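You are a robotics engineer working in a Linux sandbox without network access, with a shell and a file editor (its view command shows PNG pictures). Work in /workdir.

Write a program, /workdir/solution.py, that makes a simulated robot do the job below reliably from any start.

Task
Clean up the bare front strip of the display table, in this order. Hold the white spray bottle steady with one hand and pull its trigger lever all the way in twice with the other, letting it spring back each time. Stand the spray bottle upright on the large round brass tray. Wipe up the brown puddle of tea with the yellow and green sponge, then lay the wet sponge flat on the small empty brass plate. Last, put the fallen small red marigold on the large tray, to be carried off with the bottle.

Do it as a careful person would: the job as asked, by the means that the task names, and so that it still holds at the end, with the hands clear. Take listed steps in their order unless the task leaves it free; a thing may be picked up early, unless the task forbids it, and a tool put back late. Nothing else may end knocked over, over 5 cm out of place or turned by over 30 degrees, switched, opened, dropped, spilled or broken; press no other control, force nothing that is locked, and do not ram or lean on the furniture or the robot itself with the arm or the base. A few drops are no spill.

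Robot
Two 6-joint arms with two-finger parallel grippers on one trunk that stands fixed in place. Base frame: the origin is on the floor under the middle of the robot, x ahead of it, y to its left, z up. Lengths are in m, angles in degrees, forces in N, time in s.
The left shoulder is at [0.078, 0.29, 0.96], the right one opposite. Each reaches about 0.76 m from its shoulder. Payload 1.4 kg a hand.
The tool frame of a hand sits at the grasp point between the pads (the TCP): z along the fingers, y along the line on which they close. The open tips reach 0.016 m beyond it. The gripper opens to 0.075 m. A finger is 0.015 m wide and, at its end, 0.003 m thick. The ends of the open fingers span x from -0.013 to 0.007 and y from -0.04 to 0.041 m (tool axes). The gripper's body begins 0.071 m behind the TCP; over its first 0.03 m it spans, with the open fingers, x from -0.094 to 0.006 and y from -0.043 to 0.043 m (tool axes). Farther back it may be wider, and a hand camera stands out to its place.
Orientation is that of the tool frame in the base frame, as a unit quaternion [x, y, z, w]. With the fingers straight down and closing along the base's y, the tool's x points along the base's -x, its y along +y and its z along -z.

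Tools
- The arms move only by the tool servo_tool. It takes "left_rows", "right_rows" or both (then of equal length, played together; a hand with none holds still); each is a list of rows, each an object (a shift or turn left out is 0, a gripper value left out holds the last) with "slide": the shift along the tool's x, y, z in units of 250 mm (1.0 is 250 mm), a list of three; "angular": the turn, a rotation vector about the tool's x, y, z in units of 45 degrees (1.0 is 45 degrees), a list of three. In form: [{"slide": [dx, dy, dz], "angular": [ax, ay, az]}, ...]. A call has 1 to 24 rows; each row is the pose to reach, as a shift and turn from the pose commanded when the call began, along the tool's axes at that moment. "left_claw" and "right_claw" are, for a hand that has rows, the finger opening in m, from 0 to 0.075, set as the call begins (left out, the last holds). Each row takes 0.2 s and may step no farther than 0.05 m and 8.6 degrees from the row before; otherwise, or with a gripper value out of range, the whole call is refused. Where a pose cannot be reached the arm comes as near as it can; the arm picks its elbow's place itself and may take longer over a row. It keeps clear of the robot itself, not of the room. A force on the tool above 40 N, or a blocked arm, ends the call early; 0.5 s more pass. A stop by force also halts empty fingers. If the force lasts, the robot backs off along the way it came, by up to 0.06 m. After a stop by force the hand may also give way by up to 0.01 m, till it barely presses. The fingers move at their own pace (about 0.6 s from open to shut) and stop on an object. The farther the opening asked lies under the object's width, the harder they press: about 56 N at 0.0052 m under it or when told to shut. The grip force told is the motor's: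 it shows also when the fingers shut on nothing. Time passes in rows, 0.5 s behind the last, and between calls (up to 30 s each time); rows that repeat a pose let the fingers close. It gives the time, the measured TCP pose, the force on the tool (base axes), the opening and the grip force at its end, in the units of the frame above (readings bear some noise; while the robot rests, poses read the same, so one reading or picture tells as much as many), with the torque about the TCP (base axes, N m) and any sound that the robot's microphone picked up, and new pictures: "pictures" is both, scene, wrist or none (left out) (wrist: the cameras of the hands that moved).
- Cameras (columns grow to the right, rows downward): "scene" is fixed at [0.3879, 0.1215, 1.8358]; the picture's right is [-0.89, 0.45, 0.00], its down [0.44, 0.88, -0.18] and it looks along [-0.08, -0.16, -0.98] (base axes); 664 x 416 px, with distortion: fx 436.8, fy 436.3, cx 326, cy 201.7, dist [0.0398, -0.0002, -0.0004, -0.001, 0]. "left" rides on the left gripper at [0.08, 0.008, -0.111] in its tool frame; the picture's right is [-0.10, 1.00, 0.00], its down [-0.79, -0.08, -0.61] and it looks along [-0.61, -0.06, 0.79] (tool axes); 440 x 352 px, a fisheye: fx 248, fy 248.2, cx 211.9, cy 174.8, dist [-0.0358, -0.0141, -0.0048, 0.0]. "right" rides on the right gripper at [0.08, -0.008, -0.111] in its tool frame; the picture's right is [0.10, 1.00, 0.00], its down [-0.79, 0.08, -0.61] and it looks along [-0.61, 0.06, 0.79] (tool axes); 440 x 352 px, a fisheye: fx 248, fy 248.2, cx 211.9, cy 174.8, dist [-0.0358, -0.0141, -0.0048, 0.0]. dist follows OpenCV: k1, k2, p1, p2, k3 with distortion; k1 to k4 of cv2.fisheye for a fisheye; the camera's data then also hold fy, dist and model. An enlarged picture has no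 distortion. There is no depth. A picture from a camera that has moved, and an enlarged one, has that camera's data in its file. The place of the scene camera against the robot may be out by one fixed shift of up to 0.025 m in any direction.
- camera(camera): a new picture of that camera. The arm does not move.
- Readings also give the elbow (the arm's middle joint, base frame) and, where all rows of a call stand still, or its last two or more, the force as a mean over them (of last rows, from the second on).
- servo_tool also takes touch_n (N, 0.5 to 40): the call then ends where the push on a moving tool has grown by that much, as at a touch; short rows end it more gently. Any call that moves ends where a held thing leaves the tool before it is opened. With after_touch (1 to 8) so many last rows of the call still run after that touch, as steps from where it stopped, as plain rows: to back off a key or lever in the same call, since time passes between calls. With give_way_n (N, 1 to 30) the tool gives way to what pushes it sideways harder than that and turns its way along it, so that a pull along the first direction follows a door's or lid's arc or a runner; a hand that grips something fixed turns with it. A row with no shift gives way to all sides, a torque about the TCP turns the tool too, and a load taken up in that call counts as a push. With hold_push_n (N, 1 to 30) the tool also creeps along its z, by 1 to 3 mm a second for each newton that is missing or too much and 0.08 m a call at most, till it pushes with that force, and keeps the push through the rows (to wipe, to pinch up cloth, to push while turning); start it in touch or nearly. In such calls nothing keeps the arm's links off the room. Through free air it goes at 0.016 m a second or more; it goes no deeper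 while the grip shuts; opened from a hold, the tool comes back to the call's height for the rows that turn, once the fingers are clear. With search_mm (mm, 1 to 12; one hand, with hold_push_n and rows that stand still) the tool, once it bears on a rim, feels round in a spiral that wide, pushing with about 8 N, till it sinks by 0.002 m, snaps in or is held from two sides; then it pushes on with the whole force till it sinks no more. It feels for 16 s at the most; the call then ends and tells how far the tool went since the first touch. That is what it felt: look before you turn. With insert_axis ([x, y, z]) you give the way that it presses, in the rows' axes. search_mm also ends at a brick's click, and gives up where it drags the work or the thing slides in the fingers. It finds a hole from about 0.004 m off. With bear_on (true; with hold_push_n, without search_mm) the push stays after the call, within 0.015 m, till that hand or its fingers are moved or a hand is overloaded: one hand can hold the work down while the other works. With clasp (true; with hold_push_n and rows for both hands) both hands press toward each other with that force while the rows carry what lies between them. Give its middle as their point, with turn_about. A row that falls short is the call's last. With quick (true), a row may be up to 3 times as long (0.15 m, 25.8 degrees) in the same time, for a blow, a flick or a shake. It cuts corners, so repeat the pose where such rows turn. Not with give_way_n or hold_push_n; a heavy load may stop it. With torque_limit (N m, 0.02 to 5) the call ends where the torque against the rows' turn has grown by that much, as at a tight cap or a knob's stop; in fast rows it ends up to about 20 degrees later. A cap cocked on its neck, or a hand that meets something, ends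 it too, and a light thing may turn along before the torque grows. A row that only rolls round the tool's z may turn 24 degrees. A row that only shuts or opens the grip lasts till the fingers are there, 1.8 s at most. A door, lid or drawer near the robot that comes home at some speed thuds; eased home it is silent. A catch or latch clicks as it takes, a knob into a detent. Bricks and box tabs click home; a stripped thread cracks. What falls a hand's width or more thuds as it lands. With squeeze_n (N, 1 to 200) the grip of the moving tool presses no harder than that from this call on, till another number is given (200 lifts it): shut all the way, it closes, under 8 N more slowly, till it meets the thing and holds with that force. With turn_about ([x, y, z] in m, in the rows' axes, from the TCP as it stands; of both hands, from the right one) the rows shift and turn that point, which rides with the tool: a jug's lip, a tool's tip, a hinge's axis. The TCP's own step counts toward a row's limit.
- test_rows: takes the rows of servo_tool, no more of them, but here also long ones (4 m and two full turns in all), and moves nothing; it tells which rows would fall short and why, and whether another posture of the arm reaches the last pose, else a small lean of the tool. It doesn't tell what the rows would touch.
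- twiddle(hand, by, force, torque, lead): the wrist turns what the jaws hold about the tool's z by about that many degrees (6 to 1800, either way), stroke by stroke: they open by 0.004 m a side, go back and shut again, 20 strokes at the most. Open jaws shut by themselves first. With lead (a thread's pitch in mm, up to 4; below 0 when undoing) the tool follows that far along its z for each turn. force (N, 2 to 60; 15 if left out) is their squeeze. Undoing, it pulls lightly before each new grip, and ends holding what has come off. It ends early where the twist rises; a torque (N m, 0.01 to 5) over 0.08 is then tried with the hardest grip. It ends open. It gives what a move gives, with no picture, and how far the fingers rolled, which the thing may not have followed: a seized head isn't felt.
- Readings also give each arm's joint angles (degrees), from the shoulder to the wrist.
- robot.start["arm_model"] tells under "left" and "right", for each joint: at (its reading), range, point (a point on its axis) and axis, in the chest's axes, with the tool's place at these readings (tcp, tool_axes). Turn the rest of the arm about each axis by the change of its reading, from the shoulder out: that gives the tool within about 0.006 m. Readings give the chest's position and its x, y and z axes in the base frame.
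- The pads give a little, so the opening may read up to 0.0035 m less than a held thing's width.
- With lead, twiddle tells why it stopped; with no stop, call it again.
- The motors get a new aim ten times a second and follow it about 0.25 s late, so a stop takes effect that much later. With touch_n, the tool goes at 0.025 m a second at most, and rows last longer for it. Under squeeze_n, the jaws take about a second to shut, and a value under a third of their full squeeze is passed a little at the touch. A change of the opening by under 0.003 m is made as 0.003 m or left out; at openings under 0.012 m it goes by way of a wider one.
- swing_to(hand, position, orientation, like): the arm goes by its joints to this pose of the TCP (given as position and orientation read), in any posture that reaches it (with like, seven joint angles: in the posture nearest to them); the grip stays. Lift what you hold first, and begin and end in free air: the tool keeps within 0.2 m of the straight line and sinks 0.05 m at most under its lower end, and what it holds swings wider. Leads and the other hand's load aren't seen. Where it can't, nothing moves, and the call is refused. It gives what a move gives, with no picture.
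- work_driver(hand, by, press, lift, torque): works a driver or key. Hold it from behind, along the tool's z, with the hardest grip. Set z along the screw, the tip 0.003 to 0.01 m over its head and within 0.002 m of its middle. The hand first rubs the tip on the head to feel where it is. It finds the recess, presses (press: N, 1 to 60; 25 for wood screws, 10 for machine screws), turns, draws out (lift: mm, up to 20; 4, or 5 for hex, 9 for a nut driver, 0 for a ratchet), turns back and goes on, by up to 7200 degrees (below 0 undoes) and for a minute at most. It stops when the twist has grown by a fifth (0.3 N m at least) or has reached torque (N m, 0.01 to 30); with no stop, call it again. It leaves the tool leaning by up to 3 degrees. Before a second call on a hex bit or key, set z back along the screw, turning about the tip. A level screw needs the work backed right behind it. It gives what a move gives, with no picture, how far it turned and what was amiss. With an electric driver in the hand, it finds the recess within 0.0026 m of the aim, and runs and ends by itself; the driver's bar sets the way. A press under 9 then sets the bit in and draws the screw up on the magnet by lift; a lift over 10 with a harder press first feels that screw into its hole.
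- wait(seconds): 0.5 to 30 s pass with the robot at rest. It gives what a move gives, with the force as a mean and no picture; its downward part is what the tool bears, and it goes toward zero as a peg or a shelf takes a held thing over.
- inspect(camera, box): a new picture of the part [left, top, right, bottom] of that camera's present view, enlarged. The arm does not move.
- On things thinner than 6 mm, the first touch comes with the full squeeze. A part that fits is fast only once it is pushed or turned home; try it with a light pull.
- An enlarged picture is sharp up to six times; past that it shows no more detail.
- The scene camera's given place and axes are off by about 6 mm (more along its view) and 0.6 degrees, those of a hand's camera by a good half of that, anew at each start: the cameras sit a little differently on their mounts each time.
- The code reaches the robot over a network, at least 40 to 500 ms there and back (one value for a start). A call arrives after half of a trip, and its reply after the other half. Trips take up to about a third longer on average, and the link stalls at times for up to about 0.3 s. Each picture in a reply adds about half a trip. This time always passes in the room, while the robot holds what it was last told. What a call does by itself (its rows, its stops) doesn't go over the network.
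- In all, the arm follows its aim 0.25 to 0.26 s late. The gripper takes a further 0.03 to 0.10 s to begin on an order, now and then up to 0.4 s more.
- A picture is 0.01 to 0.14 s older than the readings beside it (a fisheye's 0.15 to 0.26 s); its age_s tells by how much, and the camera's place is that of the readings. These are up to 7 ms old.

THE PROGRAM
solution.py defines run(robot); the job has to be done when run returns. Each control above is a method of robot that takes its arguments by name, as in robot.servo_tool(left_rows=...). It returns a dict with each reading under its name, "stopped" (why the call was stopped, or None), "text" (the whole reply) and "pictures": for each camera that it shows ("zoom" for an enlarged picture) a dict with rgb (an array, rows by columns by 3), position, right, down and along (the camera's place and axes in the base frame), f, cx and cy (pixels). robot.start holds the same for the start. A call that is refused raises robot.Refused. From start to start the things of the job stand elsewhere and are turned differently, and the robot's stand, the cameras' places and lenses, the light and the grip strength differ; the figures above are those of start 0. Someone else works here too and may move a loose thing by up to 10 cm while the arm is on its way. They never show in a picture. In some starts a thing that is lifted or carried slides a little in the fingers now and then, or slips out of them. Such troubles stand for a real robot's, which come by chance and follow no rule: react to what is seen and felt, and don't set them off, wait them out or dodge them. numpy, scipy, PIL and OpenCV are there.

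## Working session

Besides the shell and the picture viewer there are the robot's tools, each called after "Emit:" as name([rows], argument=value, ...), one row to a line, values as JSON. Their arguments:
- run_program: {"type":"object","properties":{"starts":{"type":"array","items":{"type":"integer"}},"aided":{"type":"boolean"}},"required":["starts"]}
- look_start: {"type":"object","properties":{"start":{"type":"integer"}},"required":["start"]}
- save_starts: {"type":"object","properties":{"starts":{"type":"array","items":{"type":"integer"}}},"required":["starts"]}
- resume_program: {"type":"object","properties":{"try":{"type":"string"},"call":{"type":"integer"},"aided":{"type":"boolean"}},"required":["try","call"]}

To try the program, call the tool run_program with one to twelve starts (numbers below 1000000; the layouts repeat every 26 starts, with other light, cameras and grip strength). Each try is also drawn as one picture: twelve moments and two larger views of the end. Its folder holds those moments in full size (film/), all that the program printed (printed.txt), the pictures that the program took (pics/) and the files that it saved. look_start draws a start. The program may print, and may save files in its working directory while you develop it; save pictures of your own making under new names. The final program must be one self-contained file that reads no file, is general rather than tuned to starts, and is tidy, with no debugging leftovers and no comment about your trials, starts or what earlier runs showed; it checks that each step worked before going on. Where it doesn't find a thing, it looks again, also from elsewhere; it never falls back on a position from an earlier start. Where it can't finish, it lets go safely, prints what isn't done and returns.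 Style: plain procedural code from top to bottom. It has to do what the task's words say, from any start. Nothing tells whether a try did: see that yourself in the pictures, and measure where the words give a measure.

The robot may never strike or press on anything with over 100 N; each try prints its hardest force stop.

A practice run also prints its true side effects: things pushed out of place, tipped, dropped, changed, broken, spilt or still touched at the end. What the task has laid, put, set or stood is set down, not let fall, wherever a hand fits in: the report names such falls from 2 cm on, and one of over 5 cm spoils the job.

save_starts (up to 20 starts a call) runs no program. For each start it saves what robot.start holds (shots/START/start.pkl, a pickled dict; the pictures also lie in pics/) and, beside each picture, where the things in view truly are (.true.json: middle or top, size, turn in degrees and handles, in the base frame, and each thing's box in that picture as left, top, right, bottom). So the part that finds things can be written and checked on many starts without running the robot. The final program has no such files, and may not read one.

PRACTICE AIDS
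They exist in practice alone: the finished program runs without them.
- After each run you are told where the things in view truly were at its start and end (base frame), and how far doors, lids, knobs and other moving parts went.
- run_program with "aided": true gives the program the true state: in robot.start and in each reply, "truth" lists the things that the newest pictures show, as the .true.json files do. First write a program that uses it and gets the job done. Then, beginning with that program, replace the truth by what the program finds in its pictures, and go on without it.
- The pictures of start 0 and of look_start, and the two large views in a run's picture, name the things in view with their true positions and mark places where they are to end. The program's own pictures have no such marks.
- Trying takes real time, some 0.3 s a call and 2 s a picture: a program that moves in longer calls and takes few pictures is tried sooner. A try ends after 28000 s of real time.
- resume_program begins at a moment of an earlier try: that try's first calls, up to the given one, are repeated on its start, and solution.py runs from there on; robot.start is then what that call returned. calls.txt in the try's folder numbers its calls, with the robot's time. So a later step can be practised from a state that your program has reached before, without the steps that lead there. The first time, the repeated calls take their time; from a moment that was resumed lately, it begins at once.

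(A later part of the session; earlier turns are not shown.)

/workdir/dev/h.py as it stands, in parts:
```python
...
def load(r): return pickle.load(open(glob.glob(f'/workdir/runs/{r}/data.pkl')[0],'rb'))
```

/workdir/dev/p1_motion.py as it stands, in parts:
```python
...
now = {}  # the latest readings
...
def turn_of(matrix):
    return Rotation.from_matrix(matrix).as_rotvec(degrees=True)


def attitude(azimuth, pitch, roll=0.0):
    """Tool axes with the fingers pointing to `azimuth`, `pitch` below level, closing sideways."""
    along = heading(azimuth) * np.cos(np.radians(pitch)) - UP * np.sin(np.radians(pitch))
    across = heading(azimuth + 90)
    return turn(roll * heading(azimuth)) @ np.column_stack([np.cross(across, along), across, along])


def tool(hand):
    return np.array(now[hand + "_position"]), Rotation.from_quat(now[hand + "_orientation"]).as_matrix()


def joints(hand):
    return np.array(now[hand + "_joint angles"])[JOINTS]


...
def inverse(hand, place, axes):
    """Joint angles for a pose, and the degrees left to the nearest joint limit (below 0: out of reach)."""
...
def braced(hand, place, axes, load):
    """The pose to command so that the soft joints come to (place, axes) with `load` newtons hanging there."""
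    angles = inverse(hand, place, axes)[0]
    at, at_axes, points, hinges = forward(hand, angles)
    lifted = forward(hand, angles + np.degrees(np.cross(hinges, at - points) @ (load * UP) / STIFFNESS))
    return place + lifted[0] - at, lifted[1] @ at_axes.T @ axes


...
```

```bash
cd /workdir && sed -n 1,105p runs/051_start427/log.txt | cut -c1-230
```

```text
1 fold_to<park l n18 at [0.1513 0.4933 1.0745] err [2.6 3.  4.5] sag [3 3 5] az 64.2 p 59.2 r 0.2 F [2.3, 0.3, 3.3] gap 0.075 0.0
2 fold_to<park r n11 at [ 0.1488 -0.4898  1.0716] err [0.1 0.5 1.6] sag [0 1 2] az -64.8 p 59.8 r -0.0 F [-0.2, -1.1, 2.5] gap 0.075 0.1
3 look<search camera scene T:spray [0.583, -0.057, 0.885] y-178.0 t0 z0.75 trig -0.0
   # search <lambda> scene {place=[0.642 0.    0.75 ]}
4 look<search camera scene T:spray [0.583, -0.057, 0.885] y-178.0 t0 z0.75 trig -0.0
5 look<find_bottle camera scene T:spray [0.583, -0.057, 0.885] y-178.0 t0 z0.75 trig -0.0
   # candidate {place=[ 0.5804 -0.0657  0.969 ] yaw=1.341 lean=[-1.4 -0.5] match=(0.8742 0.9806)}
   # search <lambda> scene {place=[ 0.5804 -0.0657  0.969 ] yaw=1.341 lean=[-1.4 -0.5] match=(0.8742 0.9806)}
7 look<search camera scene T:spray [0.583, -0.057, 0.885] y-178.0 t0 z0.75 trig -0.0
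   # search find_tray scene {place=[0.4924 0.3455 0.77  ] yaw=-1.198e-06 lean=[0. 0.] match=0.9179}
   # plan (left 1.341 15)
8 fold_to<reach l n24 at [0.3316 0.0143 1.064 ] err [4.  2.2 4. ] sag [4 2 4] az -31.2 p 39.9 r 9.0 F [2.3, -0.4, 0.8] gap 0.075 0.0
9 fold_to<reach l n7 at [ 0.4615 -0.0662  1.0136] err [-1.1  0.1  1.2] sag [3 2 6] az 1.8 p 15.4 r -0.2 F [-2.0, 5.0, 0.3] gap 0.075 0.1
10 look<take_bottle camera scene T:spray [0.583, -0.057, 0.885] y-178.0 t0 z0.75 trig -0.0
11 look<find_bottle camera scene T:spray [0.583, -0.057, 0.885] y-178.0 t0 z0.75 trig -0.0
   # candidate {place=[ 0.5804 -0.0656  0.969 ] yaw=1.457 lean=[-1.  -0.4] match=(0.8756 0.9738)}
13 look<look_at_head camera left T:spray [0.583, -0.057, 0.885] y-178.0 t0 z0.75 trig -0.0
   # bottle_near left {place=[ 0.5739 -0.0779  1.002 ] yaw=-0.2632 lean=[-7.8 -1.7] match=(0.8309 0.9294)}
15 settle<take_bottle l n4 at [ 0.4959 -0.0811  1.0424] err [-1.3 -1.6  1.6] sag [2 1 7] az 1.6 p 14.4 r -6.5 F [-6.1, 8.0, -2.4] gap 0.075 0.1
16 settle<take_bottle l n1 at [ 0.4971 -0.0812  1.0417] err [ 0.2 -1.3  0.7] sag [2 0 8] az 1.2 p 14.6 r -6.4 F [-3.7, 4.0, -1.4] gap 0.075 0.2
17 look<look_at_head camera left T:spray [0.583, -0.057, 0.885] y-178.0 t0 z0.75 trig -0.0
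   # bottle_near left {place=[ 0.5774 -0.0761  0.9993] yaw=-1.564 lean=[-6.9 -1.5] match=(0.8273 0.9672)}
19 settle<take_bottle l n6 at [ 0.584  -0.0761  1.0374] err [-1.4 -0.7 -1.4] sag [1 0 7] az 1.3 p 14.9 r -6.5 F [-3.7, 2.7, -1.7] gap 0.075 0.1
20 grip<take_bottle l n6 at [ 0.5849 -0.0742  1.039 ] err [0.9 1.9 1.6] sag [2 2 8] az 1.4 p 15.0 r -6.1 F [-3.1, 4.0, -0.2] gap 0.0238 57.2
   # shift left [-0.0035 -0.0087  0.    ]
21 note<take_bottle camera scene T:spray [0.584, -0.062, 0.886] y-178.0 t2 z0.75 trig -0.0
22 lead_bottle<spin_bottle l n15 at [ 0.5937 -0.0704  1.0468] err [ 8.6  6.5 -0.6] sag [10  9  8] az -33.8 p 13.7 r -3.8 F [1.9, -1.2, 1.3] gap 0.0238 57.0
23 note<lead_bottle camera scene T:spray [0.594, -0.053, 0.886] y148.0 t3 z0.749 trig -0.0
24 fold_to<reach r n23 at [ 0.5277 -0.1712  0.9794] err [ 2.9 -1.4  3.4] sag [ 3 -1  3] az 53.6 p -0.2 r -0.4 F [-0.9, -0.8, 1.1] gap 0.075 0.2
25 look<look_at_head camera right T:spray [0.594, -0.053, 0.886] y148.0 t3 z0.749 trig -0.0
   # bottle_near right {place=[ 0.5999 -0.0411  0.9725] yaw=-31.44 lean=[ 7.2 -1.3] match=(0.8808 0.6843)}
27 settle<pull_trigger r n6 at [ 0.5721 -0.1071  0.9489] err [-7.3 -0.   0.1] sag [-4 -2  4] az 59.0 p 0.4 r -2.3 F [-5.1, -1.2, 1.7] gap 0.075 0.1
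28 settle<pull_trigger r n1 at [ 0.5799 -0.1067  0.9472] err [ 1.3 -0.1 -1.3] sag [-2 -2  3] az 58.6 p 0.3 r -2.3 F [-2.7, -0.5, 0.9] gap 0.075 0.2
29 settle<pull_trigger r n1 at [ 0.5799 -0.1062  0.9477] err [ 1.3  0.4 -0.8] sag [-1 -2  2] az 58.5 p 0.3 r -2.3 F [-1.2, -1.2, 0.3] gap 0.075 0.0
30 settle<pull_trigger r n1 at [ 0.5799 -0.1063  0.9476] err [ 1.3  0.3 -0.9] sag [ 0 -1  1] az 58.6 p 0.3 r -2.4 F [-0.8, -0.7, 0.3] gap 0.075 0.0
31 look<look_at_head camera right T:spray [0.594, -0.053, 0.886] y148.0 t3 z0.749 trig -0.0
   # bottle_near right {place=[ 0.5971 -0.0457  0.9742] yaw=-30.83 lean=[5.  0.2] match=(0.8884 0.6685)}
33 settle<pull_trigger r n2 at [ 0.5885 -0.0915  0.953 ] err [-0.8 -1.5  2.7] sag [ 0 -3  4] az 59.2 p 0.4 r -2.6 F [-5.2, -1.2, 1.6] gap 0.075 0.0
34 settle<pull_trigger r n1 at [ 0.5886 -0.0899  0.9478] err [-0.7  0.1 -2.4] sag [-1 -3  1] az 59.2 p 0.6 r -1.8 F [-4.3, -1.2, 1.5] gap 0.075 0.1
35 settle<pull_trigger r n1 at [ 0.5903 -0.0894  0.9502] err [1.  0.6 0. ] sag [ 0 -2  1] az 59.2 p 0.5 r -2.2 F [-4.8, -0.5, 1.2] gap 0.075 0.0
36 look<look_at_head camera right T:spray [0.594, -0.053, 0.886] y148.0 t3 z0.749 trig -0.0
   # bottle_near right {place=[ 0.5964 -0.0464  0.9739] yaw=-32.28 lean=[3.5 1.4] match=(0.8735 0.6513)}
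38 settle<pull_trigger r n3 at [ 0.607  -0.0615  0.9522] err [ 0.8 -0.7  2.1] sag [ 1 -3  4] az 57.7 p 0.5 r -1.9 F [-8.0, -3.0, 1.9] gap 0.075 0.0
39 settle<pull_trigger r n1 at [ 0.6068 -0.0598  0.9498] err [ 0.6  1.  -0.1] sag [ 1 -2  4] az 57.9 p 0.5 r -1.9 F [-2.1, -1.3, 1.5] gap 0.075 0.0
40 grip<pull_trigger r n8 at [ 0.6047 -0.0582  0.9488] err [-2.1  1.6 -1. ] sag [-1  0  3] az 58.1 p 0.4 r -0.4 F [-2.2, -0.8, 2.1] gap 0.0532 56.0 | heard: click
41 grip<pull_trigger r n6 at [ 0.61   -0.0623  0.9504] err [ 5.3 -4.1  1.6] sag [ 4 -4  4] az 56.9 p 0.3 r -1.7 F [0.2, -0.7, 1.3] gap 0.075 0.0
42 look<look_at_head camera right T:spray [0.594, -0.053, 0.886] y148.0 t2 z0.749 trig -0.0
   # lever -4.83 (0.6455 0.4082)
44 grip<pull_trigger r n8 at [ 0.6051 -0.0578  0.9487] err [-4.9  4.5 -1.7] sag [0 0 3] az 58.0 p 0.4 r -0.6 F [-2.1, -1.1, 1.5] gap 0.0532 55.9 | heard: click
45 grip<pull_trigger r n6 at [ 0.609  -0.0608  0.949 ] err [ 3.9 -3.   0.3] sag [ 3 -3  3] az 57.1 p 0.3 r -1.7 F [-2.7, -0.9, 1.0] gap 0.075 0.1
46 look<look_at_head camera right T:spray [0.594, -0.053, 0.886] y147.0 t2 z0.749 trig -0.0
   # lever -5.331 (0.7646 0.5261)
48 grip<let_go r n5 at [ 0.609  -0.0606  0.949 ] err [0.  0.2 0. ] sag [ 3 -3  3] az 57.1 p 0.3 r -1.7 F [-2.4, -1.7, 1.8] gap 0.075 0.1
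49 let_go<pull_trigger r n6 at [ 0.5495 -0.1392  0.94  ] err [-0.1  1.9 -8.9] sag [ 3  0 -6] az 57.6 p 0.9 r -0.9 F [4.7, 1.6, -2.2] gap 0.075 0.0
50 fold_to<park r n22 at [ 0.1457 -0.4894  1.0686] err [-3.   0.9 -1.4] sag [-3  1 -1] az -64.9 p 59.8 r 0.7 F [2.4, -0.3, 1.7] gap 0.075 0.2
51 look<carry_to_tray camera scene T:spray [0.594, -0.054, 0.886] y148.0 t2 z0.749 trig -0.0
   # goal [0.4927 0.3449 1.0045] -24.01
52 lead_bottle<carry_to_tray l n24 at [ 0.5916 -0.0749  1.1857] err [  89.9 -420.9   37.8] sag [  82 -416   45] az -36.4 p -2.0 r -5.0 F [-1.7, 0.4, -1.3] gap 0.0 42.7 STOP stopped in row 8 (left hand): the held thing left the too
53 note<lead_bottle camera scene T:spray [0.585, -0.073, 0.886] y145.0 t2 z0.749 trig -0.0
   # release [-10.2658 -13.4527   1.4329] [ 0.6456 -0.1153  0.9365]
54 grip<let_go l n5 at [ 0.5916 -0.0749  1.1862] err [0.  0.  0.5] sag [0 0 0] az -36.4 p -2.0 r -5.0 F [-1.7, 1.1, -0.9] gap 0.0748 0.0
55 let_go<release_bottle l n6 at [ 0.5052 -0.0119  1.1806] err [ 2.2 -2.2 -5.5] sag [ 2 -2 -5] az -36.4 p -1.1 r -4.9 F [5.8, -5.1, 3.6] gap 0.0748 0.1
56 fold_to<park l n24 at [0.1501 0.4954 1.067 ] err [ 1.4  5.1 -3. ] sag [ 1  5 -3] az 64.6 p 60.1 r -0.8 F [1.8, 1.2, 1.7] gap 0.0748 0.1
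57 look<search camera scene T:spray [0.589, -0.069, 0.885] y145.0 t0 z0.75 trig -0.0
58 look<find_bottle camera scene T:spray [0.589, -0.069, 0.885] y145.0 t0 z0.75 trig -0.0
   # candidate {place=[ 0.5865 -0.0755  0.969 ] yaw=325.1 lean=[-2.1 -0.8] match=(0.8843 0.9562)}
   # search <lambda> scene {place=[ 0.5865 -0.0755  0.969 ] yaw=325.1 lean=[-2.1 -0.8] match=(0.8843 0.9562)}
60 look<search camera scene T:spray [0.589, -0.069, 0.885] y145.0 t0 z0.75 trig -0.0
   # search find_tray scene {place=[0.4923 0.3454 0.77  ] yaw=-5.599e-06 lean=[0. 0.] match=0.9173}
   # foot reach 0.4782
   # plan (left -34.89 15)
61 fold_to<reach l n24 at [ 0.4857 -0.0164  1.0181] err [ 2.8 -2.  10.2] sag [ 3 -2 10] az -34.7 p 14.3 r 0.1 F [-1.8, 1.9, 1.4] gap 0.0748 0.0
62 fold_to<reach l n1 at [ 0.4857 -0.0164  1.018 ] err [-0.  -0.  -0.1] sag [ 3 -2 10] az -34.7 p 14.3 r 0.1 F [-2.0, 1.3, 1.3] gap 0.0748 0.0
63 look<take_bottle camera scene T:spray [0.589, -0.069, 0.885] y145.0 t0 z0.75 trig -0.0
64 look<find_bottle camera scene T:spray [0.589, -0.069, 0.885] y145.0 t0 z0.75 trig -0.0
   # candidate {place=[ 0.5865 -0.0755  0.969 ] yaw=325.1 lean=[-2.2 -0.9] match=(0.8859 0.9515)}
66 look<look_at_head camera left T:spray [0.589, -0.069, 0.885] y145.0 t0 z0.75 trig -0.0
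   # bottle_near left {place=[ 0.5747 -0.0875  1.0212] yaw=326 lean=[-6.6 -3.4] match=(0.8964 0.9134)}
68 settle<take_bottle l n4 at [ 0.5108 -0.0407  1.0544] err [-0.4  2.4 -6.3] sag [2 1 4] az -34.3 p 15.1 r -3.4 F [-7.0, 5.5, -1.3] gap 0.0748 0.1
69 settle<take_bottle l n1 at [ 0.5109 -0.0446  1.0612] err [-0.7 -1.2  1. ] sag [ 1 -1  5] az -35.0 p 15.0 r -3.7 F [-6.6, 4.7, -3.3] gap 0.0748 0.1
70 look<look_at_head camera left T:spray [0.589, -0.069, 0.885] y145.0 t0 z0.75 trig -0.0
   # bottle_near left {place=[ 0.5752 -0.0878  1.0143] yaw=324.2 lean=[-5.6 -4.5] match=(0.9094 0.9486)}
72 settle<take_bottle l n6 at [ 0.5795 -0.0916  1.055 ] err [-2.8  0.1  0.8] sag [-1  0  7] az -35.1 p 14.7 r -2.5 F [-9.5, 7.8, -2.9] gap 0.0748 0.1
73 settle<take_bottle l n1 at [ 0.5827 -0.0938  1.0532] err [ 1.  -1.3 -0.2] sag [ 0 -1  7] az -35.1 p 15.1 r -2.2 F [1.6, -0.1, 0.2] gap 0.0748 0.0
74 grip<take_bottle l n6 at [ 0.584  -0.0923  1.053 ] err [ 1.3  1.5 -0.2] sag [1 1 7] az -34.8 p 15.1 r -1.7 F [-2.6, 2.1, -0.3] gap 0.0238 57.2
   # shift left [-0.0091 -0.0122  0.    ]
75 note<take_bottle camera scene T:spray [0.587, -0.071, 0.885] y146.0 t1 z0.75 trig -0.0
76 lead_bottle<spin_bottle l n8 at [ 0.5847 -0.0907  1.0533] err [-0.4  1.2 -6.3] sag [1 2 0] az -35.7 p 15.4 r -1.8 F [-3.9, 1.9, -1.8] gap 0.0238 57.6
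77 note<lead_bottle camera scene T:spray [0.586, -0.071, 0.885] y145.0 t1 z0.75 trig -0.0
78 look<carry_to_tray camera scene T:spray [0.586, -0.071, 0.885] y145.0 t1 z0.75 trig -0.0
   # goal [0.4871 0.3414 1.0185] -24.01
79 lead_bottle<carry_to_tray l n24 at [0.489  0.3406 1.0484] err [  -6.8    4.1 -110.3] sag [ -14    4 -107] az -21.7 p 22.0 r -5.0 F [-1.4, 0.0, -6.3] gap 0.0238 56.8 STOP stopped in row 24 (left hand): the arm was blocked; the c
80 note<lead_bottle camera scene T:spray [0.463, 0.326, 0.893] y159.0 t9 z0.75 trig -0.0
   # release [-0.4139  7.7659 -0.421 ] [0.4468 0.3419 0.7938]
81 release_bottle<do_bottle l n4 at [0.4606 0.3422 1.0524] err [6.4 3.3 2.4] sag [6 3 2] az -21.3 p 13.9 r -2.2 F [4.3, 2.1, -0.5] gap 0.0238 57.2
82 note<release_bottle camera scene T:spray [0.458, 0.327, 0.891] y160.0 t5 z0.752 trig -0.0
   # release [-0.8102 -0.8802  0.0388] [0.4571 0.3415 0.7943]
83 grip<let_go l n5 at [0.4669 0.3412 1.077 ] err [ 6.3 -1.  24.6] sag [13  2 27] az -22.6 p 9.1 r 1.7 F [1.8, 0.7, -1.5] gap 0.075 0.0
84 let_go<release_bottle l n6 at [0.3675 0.3805 1.0727] err [ 1.7 -2.4  7. ] sag [16  2 23] az -23.2 p 7.6 r 2.5 F [3.9, 4.0, 2.6] gap 0.075 0.0
85 fold_to<park l n14 at [0.149  0.4948 1.0697] err [ 0.3  4.5 -0.3] sag [0 4 0] az 64.7 p 59.3 r -0.2 F [1.8, 1.4, 1.8] gap 0.075 0.0
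86 look<search camera scene T:spray [0.462, 0.313, 0.889] y163.0 t0 z0.754 trig -0.0
87 look<find_bottle camera scene T:spray [0.462, 0.313, 0.889] y163.0 t0 z0.754 trig -0.0
   # candidate {place=[0.4554 0.3097 0.969 ] yaw=343.4 lean=[-0.5  0. ] match=(0.8145 0.9395)}
   # search <lambda> scene {place=[0.4554 0.3097 0.969 ] yaw=343.4 lean=[-0.5  0. ] match=(0.8145 0.9395)}
89 look<search camera scene T:spray [0.462, 0.313, 0.889] y163.0 t0 z0.754 trig -0.0
```

```bash
cd /workdir && grep -n 'goal\|lead_bottle\|release\|plan \|shift\|bottle_near left' runs/051_start479/log.txt | cut -c1-230 | head -50; ls runs | grep -E 'start(141|167|11|37|1003|1029)$'; cat dev/t60.py
```

```text
11:   # plan (left 1.924 15)
18:   # bottle_near left {place=[ 0.5804 -0.0746  1.0076] yaw=2.805 lean=[-9.  -3.1] match=(0.8286 0.9198)}
22:   # bottle_near left {place=[ 0.573  -0.0733  1.0014] yaw=-1.649 lean=[-7.1 -3.7] match=(0.8659 0.9609)}
26:   # shift left [-0.0061 -0.0274  0.    ]
28:23 lead_bottle<spin_bottle l n15 at [ 0.5947 -0.0692  1.0482] err [ 8.8  7.2 -1.3] sag [14  9  8] az -33.8 p 13.9 r -3.2 F [2.1, -1.4, 1.1] gap 0.0238 57.1
29:24 note<lead_bottle camera scene T:spray [0.595, -0.051, 0.887] y148.0 t3 z0.749 trig -0.0
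56:   # goal [0.4876 0.3477 1.0056] -21.2
57:51 lead_bottle<carry_to_tray l n24 at [0.4964 0.3489 1.0466] err [  -5.3   -0.7 -106.3] sag [ -8   5 -97] az -19.1 p 20.2 r -4.1 F [0.5, 0.1, -3.9] gap 0.0236 57.4 STOP stopped in row 24 (left hand): the arm was blocked; the co
58:52 note<lead_bottle camera scene T:spray [0.478, 0.334, 0.892] y162.0 t8 z0.75 trig -0.0
59:   # release [ 0.363   5.3882 -0.3092] [0.4647 0.3533 0.7905]
60:53 release_bottle<do_bottle l n3 at [0.4776 0.3504 1.0482] err [ 5.4 -0.2 11.1] sag [ 5  0 11] az -19.4 p 13.3 r -2.6 F [3.4, 1.9, 1.0] gap 0.0238 56.7
61:54 note<release_bottle camera scene T:spray [0.478, 0.333, 0.89] y162.0 t5 z0.752 trig -0.0
62:   # release [-0.5577 -1.5792  0.0765] [0.4772 0.3505 0.7901]
64:56 let_go<release_bottle l n6 at [0.3823 0.3888 1.0543] err [2.8 0.7 2.9] sag [14  2 17] az -20.3 p 9.3 r -0.0 F [2.9, 1.6, 0.7] gap 0.0748 0.1
92:   # shift right [-0.003  -0.0123  0.    ]
154:   # shift left [ 0.0032 -0.0289  0.    ]
026_start141
027_start141
028_start141
030_start167
040_start1003
import re,glob,numpy as np,sys
R=[]
for f in sorted(glob.glob('/workdir/runs/*/log.txt')):
    r=f.split('/')[-2]
    if int(r[:3])<int(sys.argv[1]): continue
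    s=int(r[9:]);t=open(f).read()
    for m in re.finditer(r'# goal \[(.*?)\] (\S+)\n\d+ lead_bottle<carry_to_tray l n(\d+) at \[(.*?)\] err \[(.*?)\] sag \[(.*?)\] az (\S+) p (\S+) r (\S+) F \[(.*?)\] gap (\S+) (\S+)(.*)\n.*?T:spray \[(.*?)\] y\S+ t(\d+) z(\S+)',t):
        g=np.array(m[1].split(),float);at=np.array(m[4].split(),float);sag=np.array(m[6].split(),float)
        pl=re.findall(r'# plan \(left \S+ (\d+)\)',t[:m.start()])
        R.append((s%26,r,int(pl[-1]) if pl else 0,int(m[3]),round(1000*(at[2]-g[2]-0.074)),int(sag[2]),float(m[8]),float(m[10].split(',')[2]),float(m[11]),float(m[12]),int(m[15]),round(1000*(float(m[16])-0.75)),'STOP '+m[13][20:45] if 'STOP' in m[13] else ''))
for l in range(26):
    print(l,' | '.join(f"{r[1][9:]} p{r[2]} dz{r[4]} sag{r[5]} foot{r[11]} t{r[10]}"+(' SLIP' if r[8]<0.01 else ' BLOCK' if r[12] else '') for r in R if r[0]==l))
```

```bash
cd /workdir && python3 dev/t60.py 26 | cut -c1-420; grep -n '^ *7[6-9]\b\|^ *8[01]\b' runs/051_start427/calls.txt | cut -c1-300
```

```text
0 156 p15 dz-4 sag-58 foot39 t1 | 182 p15 dz4 sag-52 foot45 t3 | 494 p15 dz5 sag-52 foot46 t3
1 131 p25 dz0 sag-57 foot26 t5 | 183 p25 dz5 sag-53 foot43 t2 | 261 p25 dz87 sag30 foot0 t0 SLIP | 261 p25 dz2 sag-54 foot29 t5
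2 158 p15 dz0 sag-68 foot38 t1 | 184 p15 dz0 sag-65 foot39 t1 | 418 p15 dz-1 sag-66 foot39 t1 | 470 p15 dz-4 sag-69 foot35 t1
3 185 p25 dz6 sag-49 foot46 t2 | 289 p25 dz4 sag-51 foot43 t2
4 160 p15 dz3 sag-59 foot41 t1 | 186 p15 dz3 sag-57 foot40 t1 | 290 p15 dz-1 sag-58 foot35 t1
5 161 p25 dz1 sag-54 foot41 t0 | 187 p25 dz3 sag-48 foot43 t1
6 162 p25 dz-1 sag-51 foot31 t2
7 163 p15 dz-2 sag-66 foot35 t1
8 164 p25 dz0 sag-58 foot35 t3 | 450 p25 dz-1 sag-58 foot40 t2
9 139 p15 dz-6 sag-65 foot33 t1 | 165 p15 dz-3 sag-66 foot36 t1 | 243 p15 dz-1 sag-61 foot38 t1
10 140 p25 dz0 sag-53 foot43 t2 | 166 p25 dz3 sag-49 foot44 t2
11 141 p15 dz3 sag-60 foot38 t4 | 167 p15 dz5 sag-60 foot39 t4 | 427 p15 dz107 sag45 foot-1 t2 SLIP | 427 p15 dz-44 sag-107 foot0 t9 BLOCK | 479 p15 dz-33 sag-97 foot0 t8 BLOCK
12 142 p25 dz2 sag-51 foot48 t3 | 168 p25 dz1 sag-52 foot48 t2 | 168 p25 dz0 sag-54 foot42 t3 | 246 p25 dz2 sag-52 foot48 t3
13 143 p25 dz4 sag-52 foot43 t2 | 169 p25 dz2 sag-55 foot35 t4
14 144 p15 dz10 sag-55 foot45 t3 | 170 p25 dz2 sag-52 foot42 t2 | 222 p25 dz2 sag-52 foot42 t2
15 145 p25 dz-2 sag-50 foot36 t2 | 171 p25 dz1 sag-50 foot37 t3 | 301 p25 dz-1 sag-51 foot37 t1
16 146 p25 dz96 sag40 foot0 t0 SLIP | 146 p25 dz-3 sag-60 foot35 t1 | 172 p25 dz-4 sag-59 foot36 t1
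17 147 p25 dz-3 sag-52 foot41 t1 | 173 p25 dz-2 sag-48 foot40 t1
18 148 p15 dz-1 sag-63 foot37 t1 | 174 p25 dz-2 sag-62 foot36 t1 | 174 p15 dz-2 sag-64 foot35 t2 | 174 p15 dz2 sag-60 foot39 t1
19 149 p25 dz0 sag-53 foot40 t4 | 149 p25 dz-2 sag-55 foot36 t4 | 175 p25 dz86 sag30 foot0 t0 SLIP | 175 p25 dz-1 sag-57 foot30 t6
20 150 p25 dz-5 sag-60 foot33 t1 | 176 p25 dz-2 sag-57 foot35 t1 | 202 p25 dz-3 sag-57 foot35 t2 | 202 p25 dz-1 sag-56 foot36 t1
21 151 p15 dz6 sag-57 foot45 t1 | 177 p15 dz9 sag-50 foot44 t3 | 177 p15 dz5 sag-58 foot43 t1 | 203 p15 dz5 sag-59 foot44 t1 | 1009 p25 dz4 sag-55 foot43 t10 | 1009 p25 dz6 sag-53 foot53 t2 | 1009 p15 dz107 sag45 foot0 t0 SLIP | 1009 p25 dz3 sag-56 foot41 t1
22 152 p25 dz93 sag37 foot0 t0 SLIP | 152 p25 dz1 sag-55 foot30 t3 | 178 p25 dz0 sag-56 foot38 t1
23 153 p25 dz-1 sag-53 foot40 t1 | 179 p25 dz-1 sag-51 foot30 t1 | 283 p25 dz-1 sag-51 foot41 t1
24 154 p15 dz-3 sag-63 foot37 t1 | 180 p15 dz2 sag-59 foot42 t1 | 284 p15 dz-1 sag-61 foot38 t1
25 155 p15 dz1 sag-61 foot41 t0 | 181 p15 dz2 sag-60 foot43 t0 | 207 p15 dz2 sag-61 foot42 t0 | 467 p15 dz3 sag-61 foot44 t1
76:76 105.8 s servo_tool
77:77 106.0 s camera
78:78 106.2 s camera
79:79 112.3 s servo_tool
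80:80 112.5 s camera
81:81 114.0 s servo_tool
```

```bash
cd /workdir && cat dev/pics.py; python3 - <<'E'
import pickle,numpy as np
for r,tags in (('051_start427',('77 ','80 ','82 ')),('051_start479',('50 ','52 ','54 '))):
    D=pickle.load(open(f'runs/{r}/data.pkl','rb'))
    for d in D:
        if d['tag'].startswith(tags):
            print(r,d['tag'],d['now']['left_joint angles'],d['now']['left_position'],d['now']['left_contact_force'],d['now'].get('left_moment'))
            print('   ',[ (t['name'],t['centre'],t.get('tilt')) for t in d['truth'] if 'spray' in t['name'] and 'centre' in t or 'tray' in t['name']])
E
```

```text
# usage: pics.py COLS H run:regex[:max] ...
exec(open('/workdir/dev/h.py').read())
items=[]
for a in sys.argv[3:]:
    r,pat,*m=a.split(':')
    L=[d for d in load(r) if re.search(pat,d['tag'])][:int(m[0]) if m else 99]
    items+=[(r[9:]+' '+d['tag'],asview(d)['rgb']) for d in L]
sheet(items,int(sys.argv[1]),int(sys.argv[2]))
051_start427 77 camera scene lead_bottle [36.6, 37.9, 0.0, 67.9, -0.4, 90.4, 2.0] [0.5847, -0.0907, 1.0533] [-3.9, 1.9, -1.8] [-0.12, -0.17, 0.03]
    [('spray bottle', [0.586, -0.071, 0.885], 1), ('spray bottle trigger', [0.616, -0.093, 0.975], None), ('large brass tray', [0.494, 0.349, 0.76], 0)]
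051_start427 80 camera scene lead_bottle [-18.1, -3.1, 0.0, 115.3, 6.3, 51.8, -13.1] [0.489, 0.3406, 1.0484] [-1.4, 0.0, -6.3] [0.1, -0.48, 0.01]
    [('spray bottle', [0.463, 0.326, 0.893], 9), ('spray bottle trigger', [0.509, 0.321, 0.978], None), ('large brass tray', [0.494, 0.349, 0.76], 0)]
051_start427 82 camera scene release_bottle [-21.0, -12.1, 0.0, 129.5, -8.7, 48.7, -10.3] [0.4606, 0.3422, 1.0524] [4.3, 2.1, -0.5] [0.22, 0.51, 0.09]
    [('spray bottle', [0.458, 0.327, 0.891], 5), ('spray bottle trigger', [0.491, 0.323, 0.983], None), ('large brass tray', [0.494, 0.349, 0.76], 0)]
051_start479 50 camera scene carry_to_tray [34.2, 36.1, 0.0, 73.2, -5.5, 89.1, 3.3] [0.5938, -0.0695, 1.0484] [2.1, -0.9, -0.1] [0.22, -0.23, -0.02]
    [('spray bottle', [0.595, -0.052, 0.887], 3), ('spray bottle trigger', [0.63, -0.074, 0.975], None), ('large brass tray', [0.494, 0.349, 0.76], 0)]
051_start479 52 camera scene lead_bottle [-18.4, -2.8, 0.0, 117.3, 0.8, 53.8, -11.2] [0.4964, 0.3489, 1.0466] [0.5, 0.1, -3.9] [0.08, -0.19, 0.06]
    [('spray bottle', [0.478, 0.334, 0.892], 8), ('spray bottle trigger', [0.524, 0.329, 0.978], None), ('large brass tray', [0.494, 0.349, 0.76], 0)]
051_start479 54 camera scene release_bottle [-20.7, -8.3, 0.0, 128.2, -12.5, 50.6, -8.5] [0.4776, 0.3504, 1.0482] [3.4, 1.9, 1.0] [0.23, 0.53, 0.06]
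    [('spray bottle', [0.478, 0.333, 0.89], 5), ('spray bottle trigger', [0.514, 0.33, 0.981], None), ('large brass tray', [0.494, 0.349, 0.76], 0)]
```

```bash
cd /workdir && grep -h '^79 lead' runs/051_start427/log.txt; grep -h '^51 lead' runs/051_start479/log.txt; grep -h -A3 '# goal' runs/030_start167/log.txt runs/028_start141/log.txt | cut -c1-220; cat dev/h.py; python3 - <<'E'
import pickle,numpy as np
exec(open('/workdir/dev/p1_motion.py').read())
np.set_printoptions(precision=3,suppress=True,linewidth=200)
D=pickle.load(open('runs/051_start427/data.pkl','rb'))
now.update(D[3]['now']); now['arm_model']=pickle.load(open('runs/051_start427/arm.pkl','rb'))
print(now['arm_model']['left']['range'])
for z in (1.04,1.06,1.08,1.09,1.1):
    p=np.array([0.487,0.341,z]);ax=attitude(-24,15,-2)
    b=braced('left',p,ax,8)
    print(z,inverse('left',p,ax),b[0]-p,inverse('left',*b),-np.degrees(np.arcsin(b[1][2,2])))
E
```

```text
79 lead_bottle<carry_to_tray l n24 at [0.489  0.3406 1.0484] err [  -6.8    4.1 -110.3] sag [ -14    4 -107] az -21.7 p 22.0 r -5.0 F [-1.4, 0.0, -6.3] gap 0.0238 56.8 STOP stopped in row 24 (left hand): the arm was blocked; the commanded pose is now the measured one
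51 lead_bottle<carry_to_tray l n24 at [0.4964 0.3489 1.0466] err [  -5.3   -0.7 -106.3] sag [ -8   5 -97] az -19.1 p 20.2 r -4.1 F [0.5, 0.1, -3.9] gap 0.0236 57.4 STOP stopped in row 24 (left hand): the arm was blocked; the commanded pose is now the measured one
   # goal [0.4976 0.3457 1.0054] -22.45
55 lead_bottle<carry_to_tray l n24 at [0.5106 0.3473 1.0842] err [ -0.4  -0.6 -69.1] sag [ -4   5 -60] az -21.6 p 13.8 r -1.2 F [2.4, 0.4, -9.3] gap 0.0238 56.5
56 note<lead_bottle camera scene T:spray [0.502, 0.337, 0.927] y160.0 t4 z0.789 trig -0.0
57 look<carry_to_tray camera scene T:spray [0.502, 0.337, 0.927] y160.0 t4 z0.789 trig -0.0
--
   # goal [0.4904 0.358  1.0041] -21.77
51 lead_bottle<carry_to_tray l n24 at [0.503  0.3575 1.0809] err [  2.2  -0.2 -68.7] sag [ -4   3 -60] az -21.0 p 13.8 r -1.2 F [5.5, 1.1, -6.4] gap 0.0238 57.2
52 note<lead_bottle camera scene T:spray [0.496, 0.346, 0.926] y160.0 t4 z0.788 trig -0.0
53 look<carry_to_tray camera scene T:spray [0.496, 0.346, 0.926] y160.0 t4 z0.788 trig -0.0
import pickle,glob,sys,re,json,time
sys.path.insert(0,'/workdir/dev');from show import sheet
exec(open('/workdir/dev/p1_motion.py').read()+open('/workdir/dev/p2_vision.py').read())
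np.set_printoptions(precision=2,suppress=True,linewidth=200)
def truth(s):
    T={}
    for c in ('scene','left','right'):
        for t in json.load(open(f'/workdir/shots/{s%26 if s>=40 else s}/pics/000_{c}.true.json'))['things']: T.setdefault(t['name'],t)
    return T
def overlay(view,d):
    im=view['rgb'].copy()
    for ch,col in((1,(0,255,0)),(0,(0,255,255))):
        cs,_=cv2.findContours(np.uint8(d[...,ch]>0.5),cv2.RETR_LIST,cv2.CHAIN_APPROX_NONE);cv2.drawContours(im,cs,-1,col,1)
    return im
from scipy.spatial.transform import Rotation
def asview(d):
    v=list(d['pictures'].values())[0];cam=d['tag'].split()[2]
    if 'cloth' in d['room']: room['cloth']=d['room']['cloth']
    if cam in SIDE:
        n=d['now'];ax=Rotation.from_quat(n[cam+'_orientation']).as_matrix();e=d['room'].get(cam)
        v=dict(v,position=v['position']+ax@(np.zeros(3) if e is None else e),hand=(np.array(n[cam+'_position']),ax,n[cam+'_finger_gap']))
    g=d.get('balance',{}).get(cam,np.ones(3))
    return dict(v,camera=cam,rgb=np.uint8(np.minimum(v['rgb']*g,255)))
def tr(d,name):
    return next((np.array(t['centre']) for t in d['truth'] or [] if t['name']==name),None)
def load(r): return pickle.load(open(glob.glob(f'/workdir/runs/{r}/data.pkl')[0],'rb'))
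[[-148.0, 173.0], [-88.0, 118.0], [0.0, 0.0], [2.0, 175.0], [-88.0, 88.0], [2.0, 178.0], [-118.0, 118.0]]
1.04 (array([-19.658,  -4.583, 124.918,  -9.86 ,  47.674, -12.044]), np.float64(45.67381795587696)) [0.012 0.    0.06 ] (array([-19.658,  -6.853, 122.527, -17.881,  45.984, -11.976]), np.float64(43.98378808722097)) 5.595832106033024
1.06 (array([-19.658,  -5.71 , 121.25 ,  -5.064,  47.674, -12.044]), np.float64(45.673948018404595)) [ 0.011 -0.     0.061] (array([-19.658,  -7.979, 118.828, -13.086,  45.984, -11.976]), np.float64(43.984263644867376)) 5.574574293080966
1.08 (array([-19.658,  -6.45 , 117.3  ,  -0.376,  47.674, -12.043]), np.float64(45.674053015319814)) [ 0.009 -0.001  0.061] (array([-19.658,  -8.718, 114.859,  -8.399,  45.985, -11.975]), np.float64(43.9846741492464)) 5.5606448881426696
1.09 (array([-19.658,  -6.68 , 115.219,   1.935,  47.674, -12.043]), np.float64(45.10965485547237)) [ 0.008 -0.001  0.061] (array([-19.658,  -8.948, 112.772,  -6.089,  45.985, -11.975]), np.float64(43.885983062330666)) 5.556302990702061
1.1 (array([-19.658,  -6.82 , 113.067,   4.227,  47.674, -12.042]), np.float64(44.03328228402738)) [ 0.008 -0.001  0.061] (array([-19.658,  -9.088, 110.615,  -3.796,  45.985, -11.974]), np.float64(42.807743461573835)) 5.5536518273259725
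```

```bash
cd /workdir && grep -h 'blocked' runs/*/log.txt | cut -c1-200 | sed 's/STOP stopped in//' | awk '{$1="";print}' | head -50; grep -l blocked runs/*/log.txt | wc -l; grep -l blocked runs/*/log.txt | tr '\n' ' '; grep -l blocked runs/*/printed.txt | tr '\n' ' '
```

```text
 settle<carry_bottle l n1 at [ 0.488 -0.1715 1.0233] err [-0.6 5. -6.3] sag [-14 5 -65] az -44.2 p 16.6 r 0.5 F [-0.6, -0.2, 0.0] gap 0.0238 56.5 row 1 (left hand): the arm was
 settle<carry_bottle l n3 at [ 0.5201 -0.0458 1.0151] err [ -9.3 6.2 -37.2] sag [ -17 15 -102] az -44.7 p 31.2 r -1.0 F [-1.7, 1.7, -0.7] gap 0.0238 54.6 row 3 (left hand): the
 lead_bottle<carry_bottle l n8 at [ 0.5742 -0.0654 1.0012] err [ -23. 14.6 -136.6] sag [ -21 20 -136] az -35.6 p 31.7 r 0.4 F [0.4, 0.3, -1.8] gap 0.0237 55.2 row 8 (left hand)
 lead_bottle<carry_bottle l n8 at [ 0.6194 -0.0957 1.005 ] err [ -13.2 6.4 -153.2] sag [ -15 6 -153] az -35.4 p 21.2 r -0.9 F [-0.4, 1.1, -1.3] gap 0.0237 53.1 row 8 (left han
 t 97.1 pos [ 617.7 -98.2 1004.9] sag [0. 0. 0.] az -35.6 p 21.0 r -0.9 F [-3.73, 3.23, -10.33] stopped in row 23 (left hand): the arm was blocked; the commanded pose is now the measured one
 lead_bottle<carry_to_tray l n24 at [0.489 0.3406 1.0484] err [ -6.8 4.1 -110.3] sag [ -14 4 -107] az -21.7 p 22.0 r -5.0 F [-1.4, 0.0, -6.3] gap 0.0238 56.8 row 24 (left han
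 lead_bottle<carry_to_tray l n24 at [0.4964 0.3489 1.0466] err [ -5.3 -0.7 -106.3] sag [ -8 5 -97] az -19.1 p 20.2 r -4.1 F [0.5, 0.1, -3.9] gap 0.0236 57.4 row 24 (left hand):
7
runs/009_start0/log.txt runs/009_start1/log.txt runs/013_start18/log.txt runs/013_start9/log.txt runs/014_start9/log.txt runs/051_start427/log.txt runs/051_start479/log.txt runs/010_start1/printed.txt 
```

```bash
cd /workdir && python3 - <<'E'
import re,glob,numpy as np
R=[]
for f in sorted(glob.glob('/workdir/runs/*/log.txt')):
    r=f.split('/')[-2]
    prev=None
    for l in open(f):
        m=re.match(r'\d+ (\S+) l n(\d+) at \[(.*?)\] err \[(.*?)\] sag \[(.*?)\] az (\S+) p (\S+) r (\S+) F \[(.*?)\] gap (\S+) (\S+)(.*)',l)
        if not m: continue
        at=np.array(m[3].split(),float);err=np.array(m[4].split(),float);sag=np.array(m[5].split(),float)
        if prev is not None and np.linalg.norm(sag)>55 and float(m[10])>0.015:
            R.append((np.linalg.norm(sag),np.linalg.norm(err),r,m[1],int(m[2]),round(1000*np.linalg.norm(at-err/1000-prev)),err,sag,m[12][:60]))
        prev=at
R.sort(key=lambda x:-x[1])
for x in R[:45]: print(round(x[0]),round(x[1]),*x[2:])
E
```

```text
154 154 013_start9 lead_bottle<carry_bottle 8 157 [ -13.2    6.4 -153.2] [ -15.    6. -153.]  STOP stopped in row 8 (left hand): the arm was blocked; the
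139 139 013_start18 lead_bottle<carry_bottle 8 142 [ -23.    14.6 -136.6] [ -21.   20. -136.]  STOP stopped in row 8 (left hand): the arm was blocked; the
108 111 051_start427 lead_bottle<carry_to_tray 24 449 [  -6.8    4.1 -110.3] [ -14.    4. -107.]  STOP stopped in row 24 (left hand): the arm was blocked; th
97 106 051_start479 lead_bottle<carry_to_tray 24 442 [  -5.3   -0.7 -106.3] [ -8.   5. -97.]  STOP stopped in row 24 (left hand): the arm was blocked; th
62 72 023_start115 lead_bottle<carry_to_tray 24 444 [ -3.7  -3.7 -71.6] [-13.   9. -60.] 
70 71 051_start470 lead_bottle<carry_to_tray 24 379 [ -8.5   1.2 -70.4] [ -8.   7. -69.] 
68 70 028_start158 lead_bottle<carry_to_tray 24 374 [ -7.7   5.4 -69.8] [ -4.   1. -68.] 
67 70 051_start418 lead_bottle<carry_to_tray 24 375 [ -3.1  -3.5 -69.6] [ -7.   6. -66.] 
60 69 030_start167 lead_bottle<carry_to_tray 24 437 [ -0.4  -0.6 -69.1] [ -4.   5. -60.] 
67 69 024_start132 lead_bottle<carry_to_tray 24 379 [ -7.5   0.7 -68.6] [ -8.   8. -66.] 
60 69 028_start141 lead_bottle<carry_to_tray 24 450 [  2.2  -0.2 -68.7] [ -4.   3. -60.] 
66 68 032_start184 lead_bottle<carry_to_tray 24 375 [ -4.7  -1.  -68.1] [ -7.   5. -65.] 
63 67 024_start137 lead_bottle<carry_to_tray 24 408 [ -9.9  -2.8 -66.4] [-11.  -2. -62.] 
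58 67 022_start115 lead_bottle<carry_to_tray 24 438 [ -0.4   1.6 -67.1] [ -4.   8. -57.] 
64 67 017_start106 lead_bottle<carry_to_tray 24 390 [ -5.8   1.7 -66.5] [ -6.   4. -64.] 
64 67 021_start106 lead_bottle<carry_to_tray 24 379 [ -6.5   0.1 -66.3] [ -7.   3. -64.] 
67 66 030_start163 lead_bottle<carry_to_tray 24 397 [ -5.8  -0.5 -66. ] [ -8.   2. -66.] 
66 65 026_start139 lead_bottle<carry_to_tray 24 438 [ -9.    2.7 -64.8] [-10.  -2. -65.] 
64 65 021_start113 lead_bottle<carry_to_tray 24 433 [-17.1   5.  -62.7] [-10.  -1. -63.] 
57 65 030_start161 lead_bottle<carry_to_tray 24 409 [-12.5  -3.4 -63.4] [-17.   1. -54.] 
64 63 021_start111 lead_bottle<carry_to_tray 24 410 [ -7.5  -1.2 -62.7] [-11.  -2. -63.] 
62 63 038_start284 lead_bottle<carry_to_tray 24 401 [ -7.1   1.4 -62.3] [ -8.   3. -61.] 
61 62 051_start467 lead_bottle<carry_to_tray 24 389 [-10.    4.5 -61.4] [ -6.   3. -61.] 
62 62 026_start146 lead_bottle<carry_to_tray 24 380 [-18.1   4.4 -59.4] [-15.   5. -60.] 
59 62 028_start160 lead_bottle<carry_to_tray 24 388 [ -5.6   3.8 -61.8] [ -7.   1. -59.] 
56 62 029_start149 lead_bottle<carry_to_tray 24 409 [ -9.8   2.8 -61.3] [ -9.   5. -55.] 
64 62 018_start106 lead_bottle<carry_to_tray 24 378 [-10.1   5.5 -61. ] [-10.   8. -63.] 
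67 62 029_start165 lead_bottle<carry_to_tray 24 432 [ -9.9   1.1 -60.9] [-12.  -1. -66.] 
64 62 028_start148 lead_bottle<carry_to_tray 24 331 [-10.    2.4 -60.7] [-11.   3. -63.] 
64 62 031_start174 lead_bottle<carry_to_tray 24 321 [-12.4   3.5 -60.2] [-14.   5. -62.] 
57 62 032_start186 lead_bottle<carry_to_tray 24 399 [ -5.8   2.2 -61.2] [ -6.   2. -57.] 
59 61 031_start175 lead_bottle<carry_to_tray 24 396 [-10.3   2.7 -60. ] [-13.   4. -57.] 
61 61 031_start172 lead_bottle<carry_to_tray 24 400 [-15.4   2.3 -58.9] [-16.   4. -59.] 
62 61 023_start128 lead_bottle<carry_to_tray 24 407 [ -5.3   1.9 -60.5] [ -5.   5. -62.] 
65 61 032_start174 lead_bottle<carry_to_tray 24 328 [-11.    3.2 -59.5] [-10.   3. -64.] 
64 60 016_start18 lead_bottle<carry_to_tray 24 338 [-16.2   5.6 -58. ] [-15.   6. -62.] 
58 60 024_start115 lead_bottle<carry_to_tray 24 438 [ -4.    2.7 -60. ] [ -6.   7. -57.] 
58 60 038_start290 lead_bottle<carry_to_tray 24 399 [ -8.5   3.1 -59.5] [ -7.   2. -58.] 
59 60 022_start116 lead_bottle<carry_to_tray 24 353 [-19.9   1.3 -56.7] [-16.   1. -57.] 
60 60 022_start120 lead_bottle<carry_to_tray 24 396 [-11.7   1.  -58.9] [-13.   3. -58.] 
57 60 024_start134 lead_bottle<carry_to_tray 24 400 [ -5.3  -2.5 -59.7] [ -8.   4. -56.] 
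56 60 029_start153 lead_bottle<carry_to_tray 24 397 [-17.7  -1.4 -56.8] [-19.  -1. -53.] 
62 59 039_start207 lead_bottle<carry_to_tray 24 388 [ -8.    6.  -58.6] [ -7.   4. -61.] 
61 59 031_start181 lead_bottle<carry_to_tray 24 390 [ -9.    4.2 -58.5] [ -8.   3. -60.] 
56 59 038_start261 lead_bottle<carry_to_tray 24 438 [-15.5  -0.1 -57.1] [-15.   0. -54.] 
```

```bash
cd /workdir && cat > dev/t61.py <<'E'
import re,glob,pickle,numpy as np
exec(open('/workdir/dev/p1_motion.py').read())
np.set_printoptions(precision=1,suppress=True,linewidth=200)
R=[]
for f in sorted(glob.glob('/workdir/runs/*/log.txt')):
    r=f.split('/')[-2]
    if int(r[:3])<26: continue
    t=open(f).read()
    ms=list(re.finditer(r'# goal \[(.*?)\] (\S+)\n(\d+) lead_bottle<carry_to_tray l n(\d+) at \[(.*?)\] err \[(.*?)\] sag \[(.*?)\] az (\S+) p (\S+) r (\S+) F \[(.*?)\] gap (\S+) (\S+)(.*)',t))
    if not ms: continue
    D=pickle.load(open(f.replace('log.txt','data.pkl'),'rb')); arm=pickle.load(open(f.replace('log.txt','arm.pkl'),'rb'))
    for m in ms:
        if float(m[12])<0.015: continue
        d=next(d for d in D if d['tag'].startswith(f'{int(m[3])+1} '))
        now.update(d['now']);now['arm_model']=arm
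        pl=int(re.findall(r'# plan \(left \S+ (\d+)\)',t[:m.start()])[-1])
        at=np.array(m[5].split(),float);sag=np.array(m[7].split(),float)/1000
        ax=braced('left',at,attitude(float(m[2]),pl,0),8)[1]
        q=inverse('left',at-sag,ax)[0]
        R.append((np.abs(joints('left')-q).max(),r,int(r[9:])%26,pl,joints('left')-q,np.linalg.norm(sag)*1000,np.linalg.norm(turn_of(ax.T@tool('left')[1])),at[2],m[14][:30]))
R.sort(key=lambda x:-x[0])
for x in R[:30]: print(*x[1:5],round(x[5]),round(x[6],1),*x[7:])
E
python3 dev/t61.py; cat dev/p5_resume.py
```

```text
051_start427 11 15 [ 0.1  5.1  3.8 12.5  3.8  0.3] 108 21.8 1.0484  STOP stopped in row 24 (left 
051_start479 11 15 [-0.1  5.7  2.1 11.4  3.2  1.1] 97 20.1 1.0466  STOP stopped in row 24 (left 
026_start139 9 15 [0.1 3.6 1.6 8.3 1.4 1.8] 66 14.9 1.0341 
038_start243 9 15 [0.1 3.  1.8 8.2 1.3 1.8] 62 14.2 1.0389 
030_start161 5 25 [-0.3  2.5  1.6  8.1  1.9 -0.1] 57 12.3 1.0347 
032_start174 18 15 [ 0.4  2.7  2.4  8.1  2.7 -1.8] 65 12.0 1.0335 
039_start283 23 25 [-0.3  2.8  1.2  8.   1.7  1.1] 53 12.9 1.0351 
029_start153 23 25 [-0.6  2.2  2.   7.9  1.   0.8] 56 12.9 1.0354 
028_start148 18 15 [ 0.5  2.2  2.7  7.9  3.1 -1.7] 64 12.0 1.0366 
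051_start494 0 15 [-0.8  3.1  0.8  7.8  0.9  3.4] 53 14.5 1.0699 
038_start290 4 15 [ 0.5  3.   1.6  7.8  3.  -0.6] 58 12.2 1.0426 
029_start180 24 15 [0.1 3.1 1.5 7.8 2.  0.7] 59 13.0 1.0504 
026_start140 10 25 [-0.3  4.1  0.3  7.7  1.4  1.5] 54 13.2 1.049 
029_start165 9 15 [-0.1  3.1  2.3  7.7  1.   2.6] 67 15.1 1.0374 
044_start1009 21 25 [-0.5  2.   2.1  7.6  1.3  0.4] 58 12.2 1.0551 
029_start150 20 25 [-0.   3.3  1.7  7.6  2.   1.6] 62 13.9 1.0335 
038_start174 18 15 [ 0.5  2.7  1.9  7.5  3.3 -1.3] 60 11.8 1.0383 
028_start156 0 15 [0.2 2.8 2.  7.5 3.1 0.5] 59 13.1 1.0546 
031_start181 25 15 [-0.   2.8  1.8  7.5  1.7 -0.6] 61 12.0 1.0467 
051_start467 25 15 [-0.1  3.3  1.4  7.4  1.2 -0. ] 61 12.3 1.0477 
032_start182 0 15 [-0.8  3.8  0.4  7.4  0.7  3.6] 52 14.5 1.0669 
031_start172 16 25 [-0.3  3.   2.   7.4  2.3  0.4] 61 12.9 1.0319 
026_start146 16 25 [-0.5  3.   2.   7.3  2.   0.2] 62 12.8 1.0329 
032_start186 4 15 [0.  3.5 1.1 7.3 1.6 0.6] 57 12.5 1.0407 
038_start202 20 25 [-0.3  3.1  1.7  7.3  2.1  1.2] 59 13.1 1.0376 
028_start154 24 15 [0.1 3.3 2.1 7.3 2.4 0.4] 63 13.1 1.0484 
028_start160 4 15 [0.2 3.  1.7 7.3 1.7 0.3] 59 12.3 1.0468 
031_start179 23 25 [-0.6  2.7  1.7  7.3  1.6  0.8] 53 12.5 1.0326 
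028_start151 21 15 [-0.   2.5  1.9  7.3  1.9 -0.3] 58 11.5 1.0415 
031_start176 20 25 [0.  3.3 1.5 7.2 2.2 1.7] 58 13.3 1.0389 


logged_run = run


def run(robot):
    S = pickle.load(open("/workdir/shots/1009/start.pkl", "rb"))
    robot.start.setdefault("arm_model", S["arm_model"])
    robot.start["pictures"] = S["pictures"]
    real = dict(robot.start)
    global get_ready

    def get_ready(robot):
        now.update(S)
        for hand in SIDE:
            mount[hand] = mount_error(S["pictures"][hand], *tool(hand), gap(hand))
        room["cloth"] = find_cloth(S["pictures"]["scene"])["place"][0]
        balance.update({c: colour_gains(v, grey_tints(v, c)) for c, v in S["pictures"].items()})
        now.update(real)
        now.update(robot.wait(seconds=0.5))
        for hand in SIDE:
            aim[hand] = tool(hand)
        room["pulls"] = 2
        return True
    global do_sponge, do_marigold
    do_sponge = do_marigold = lambda robot: True
    logged_run(robot)
```

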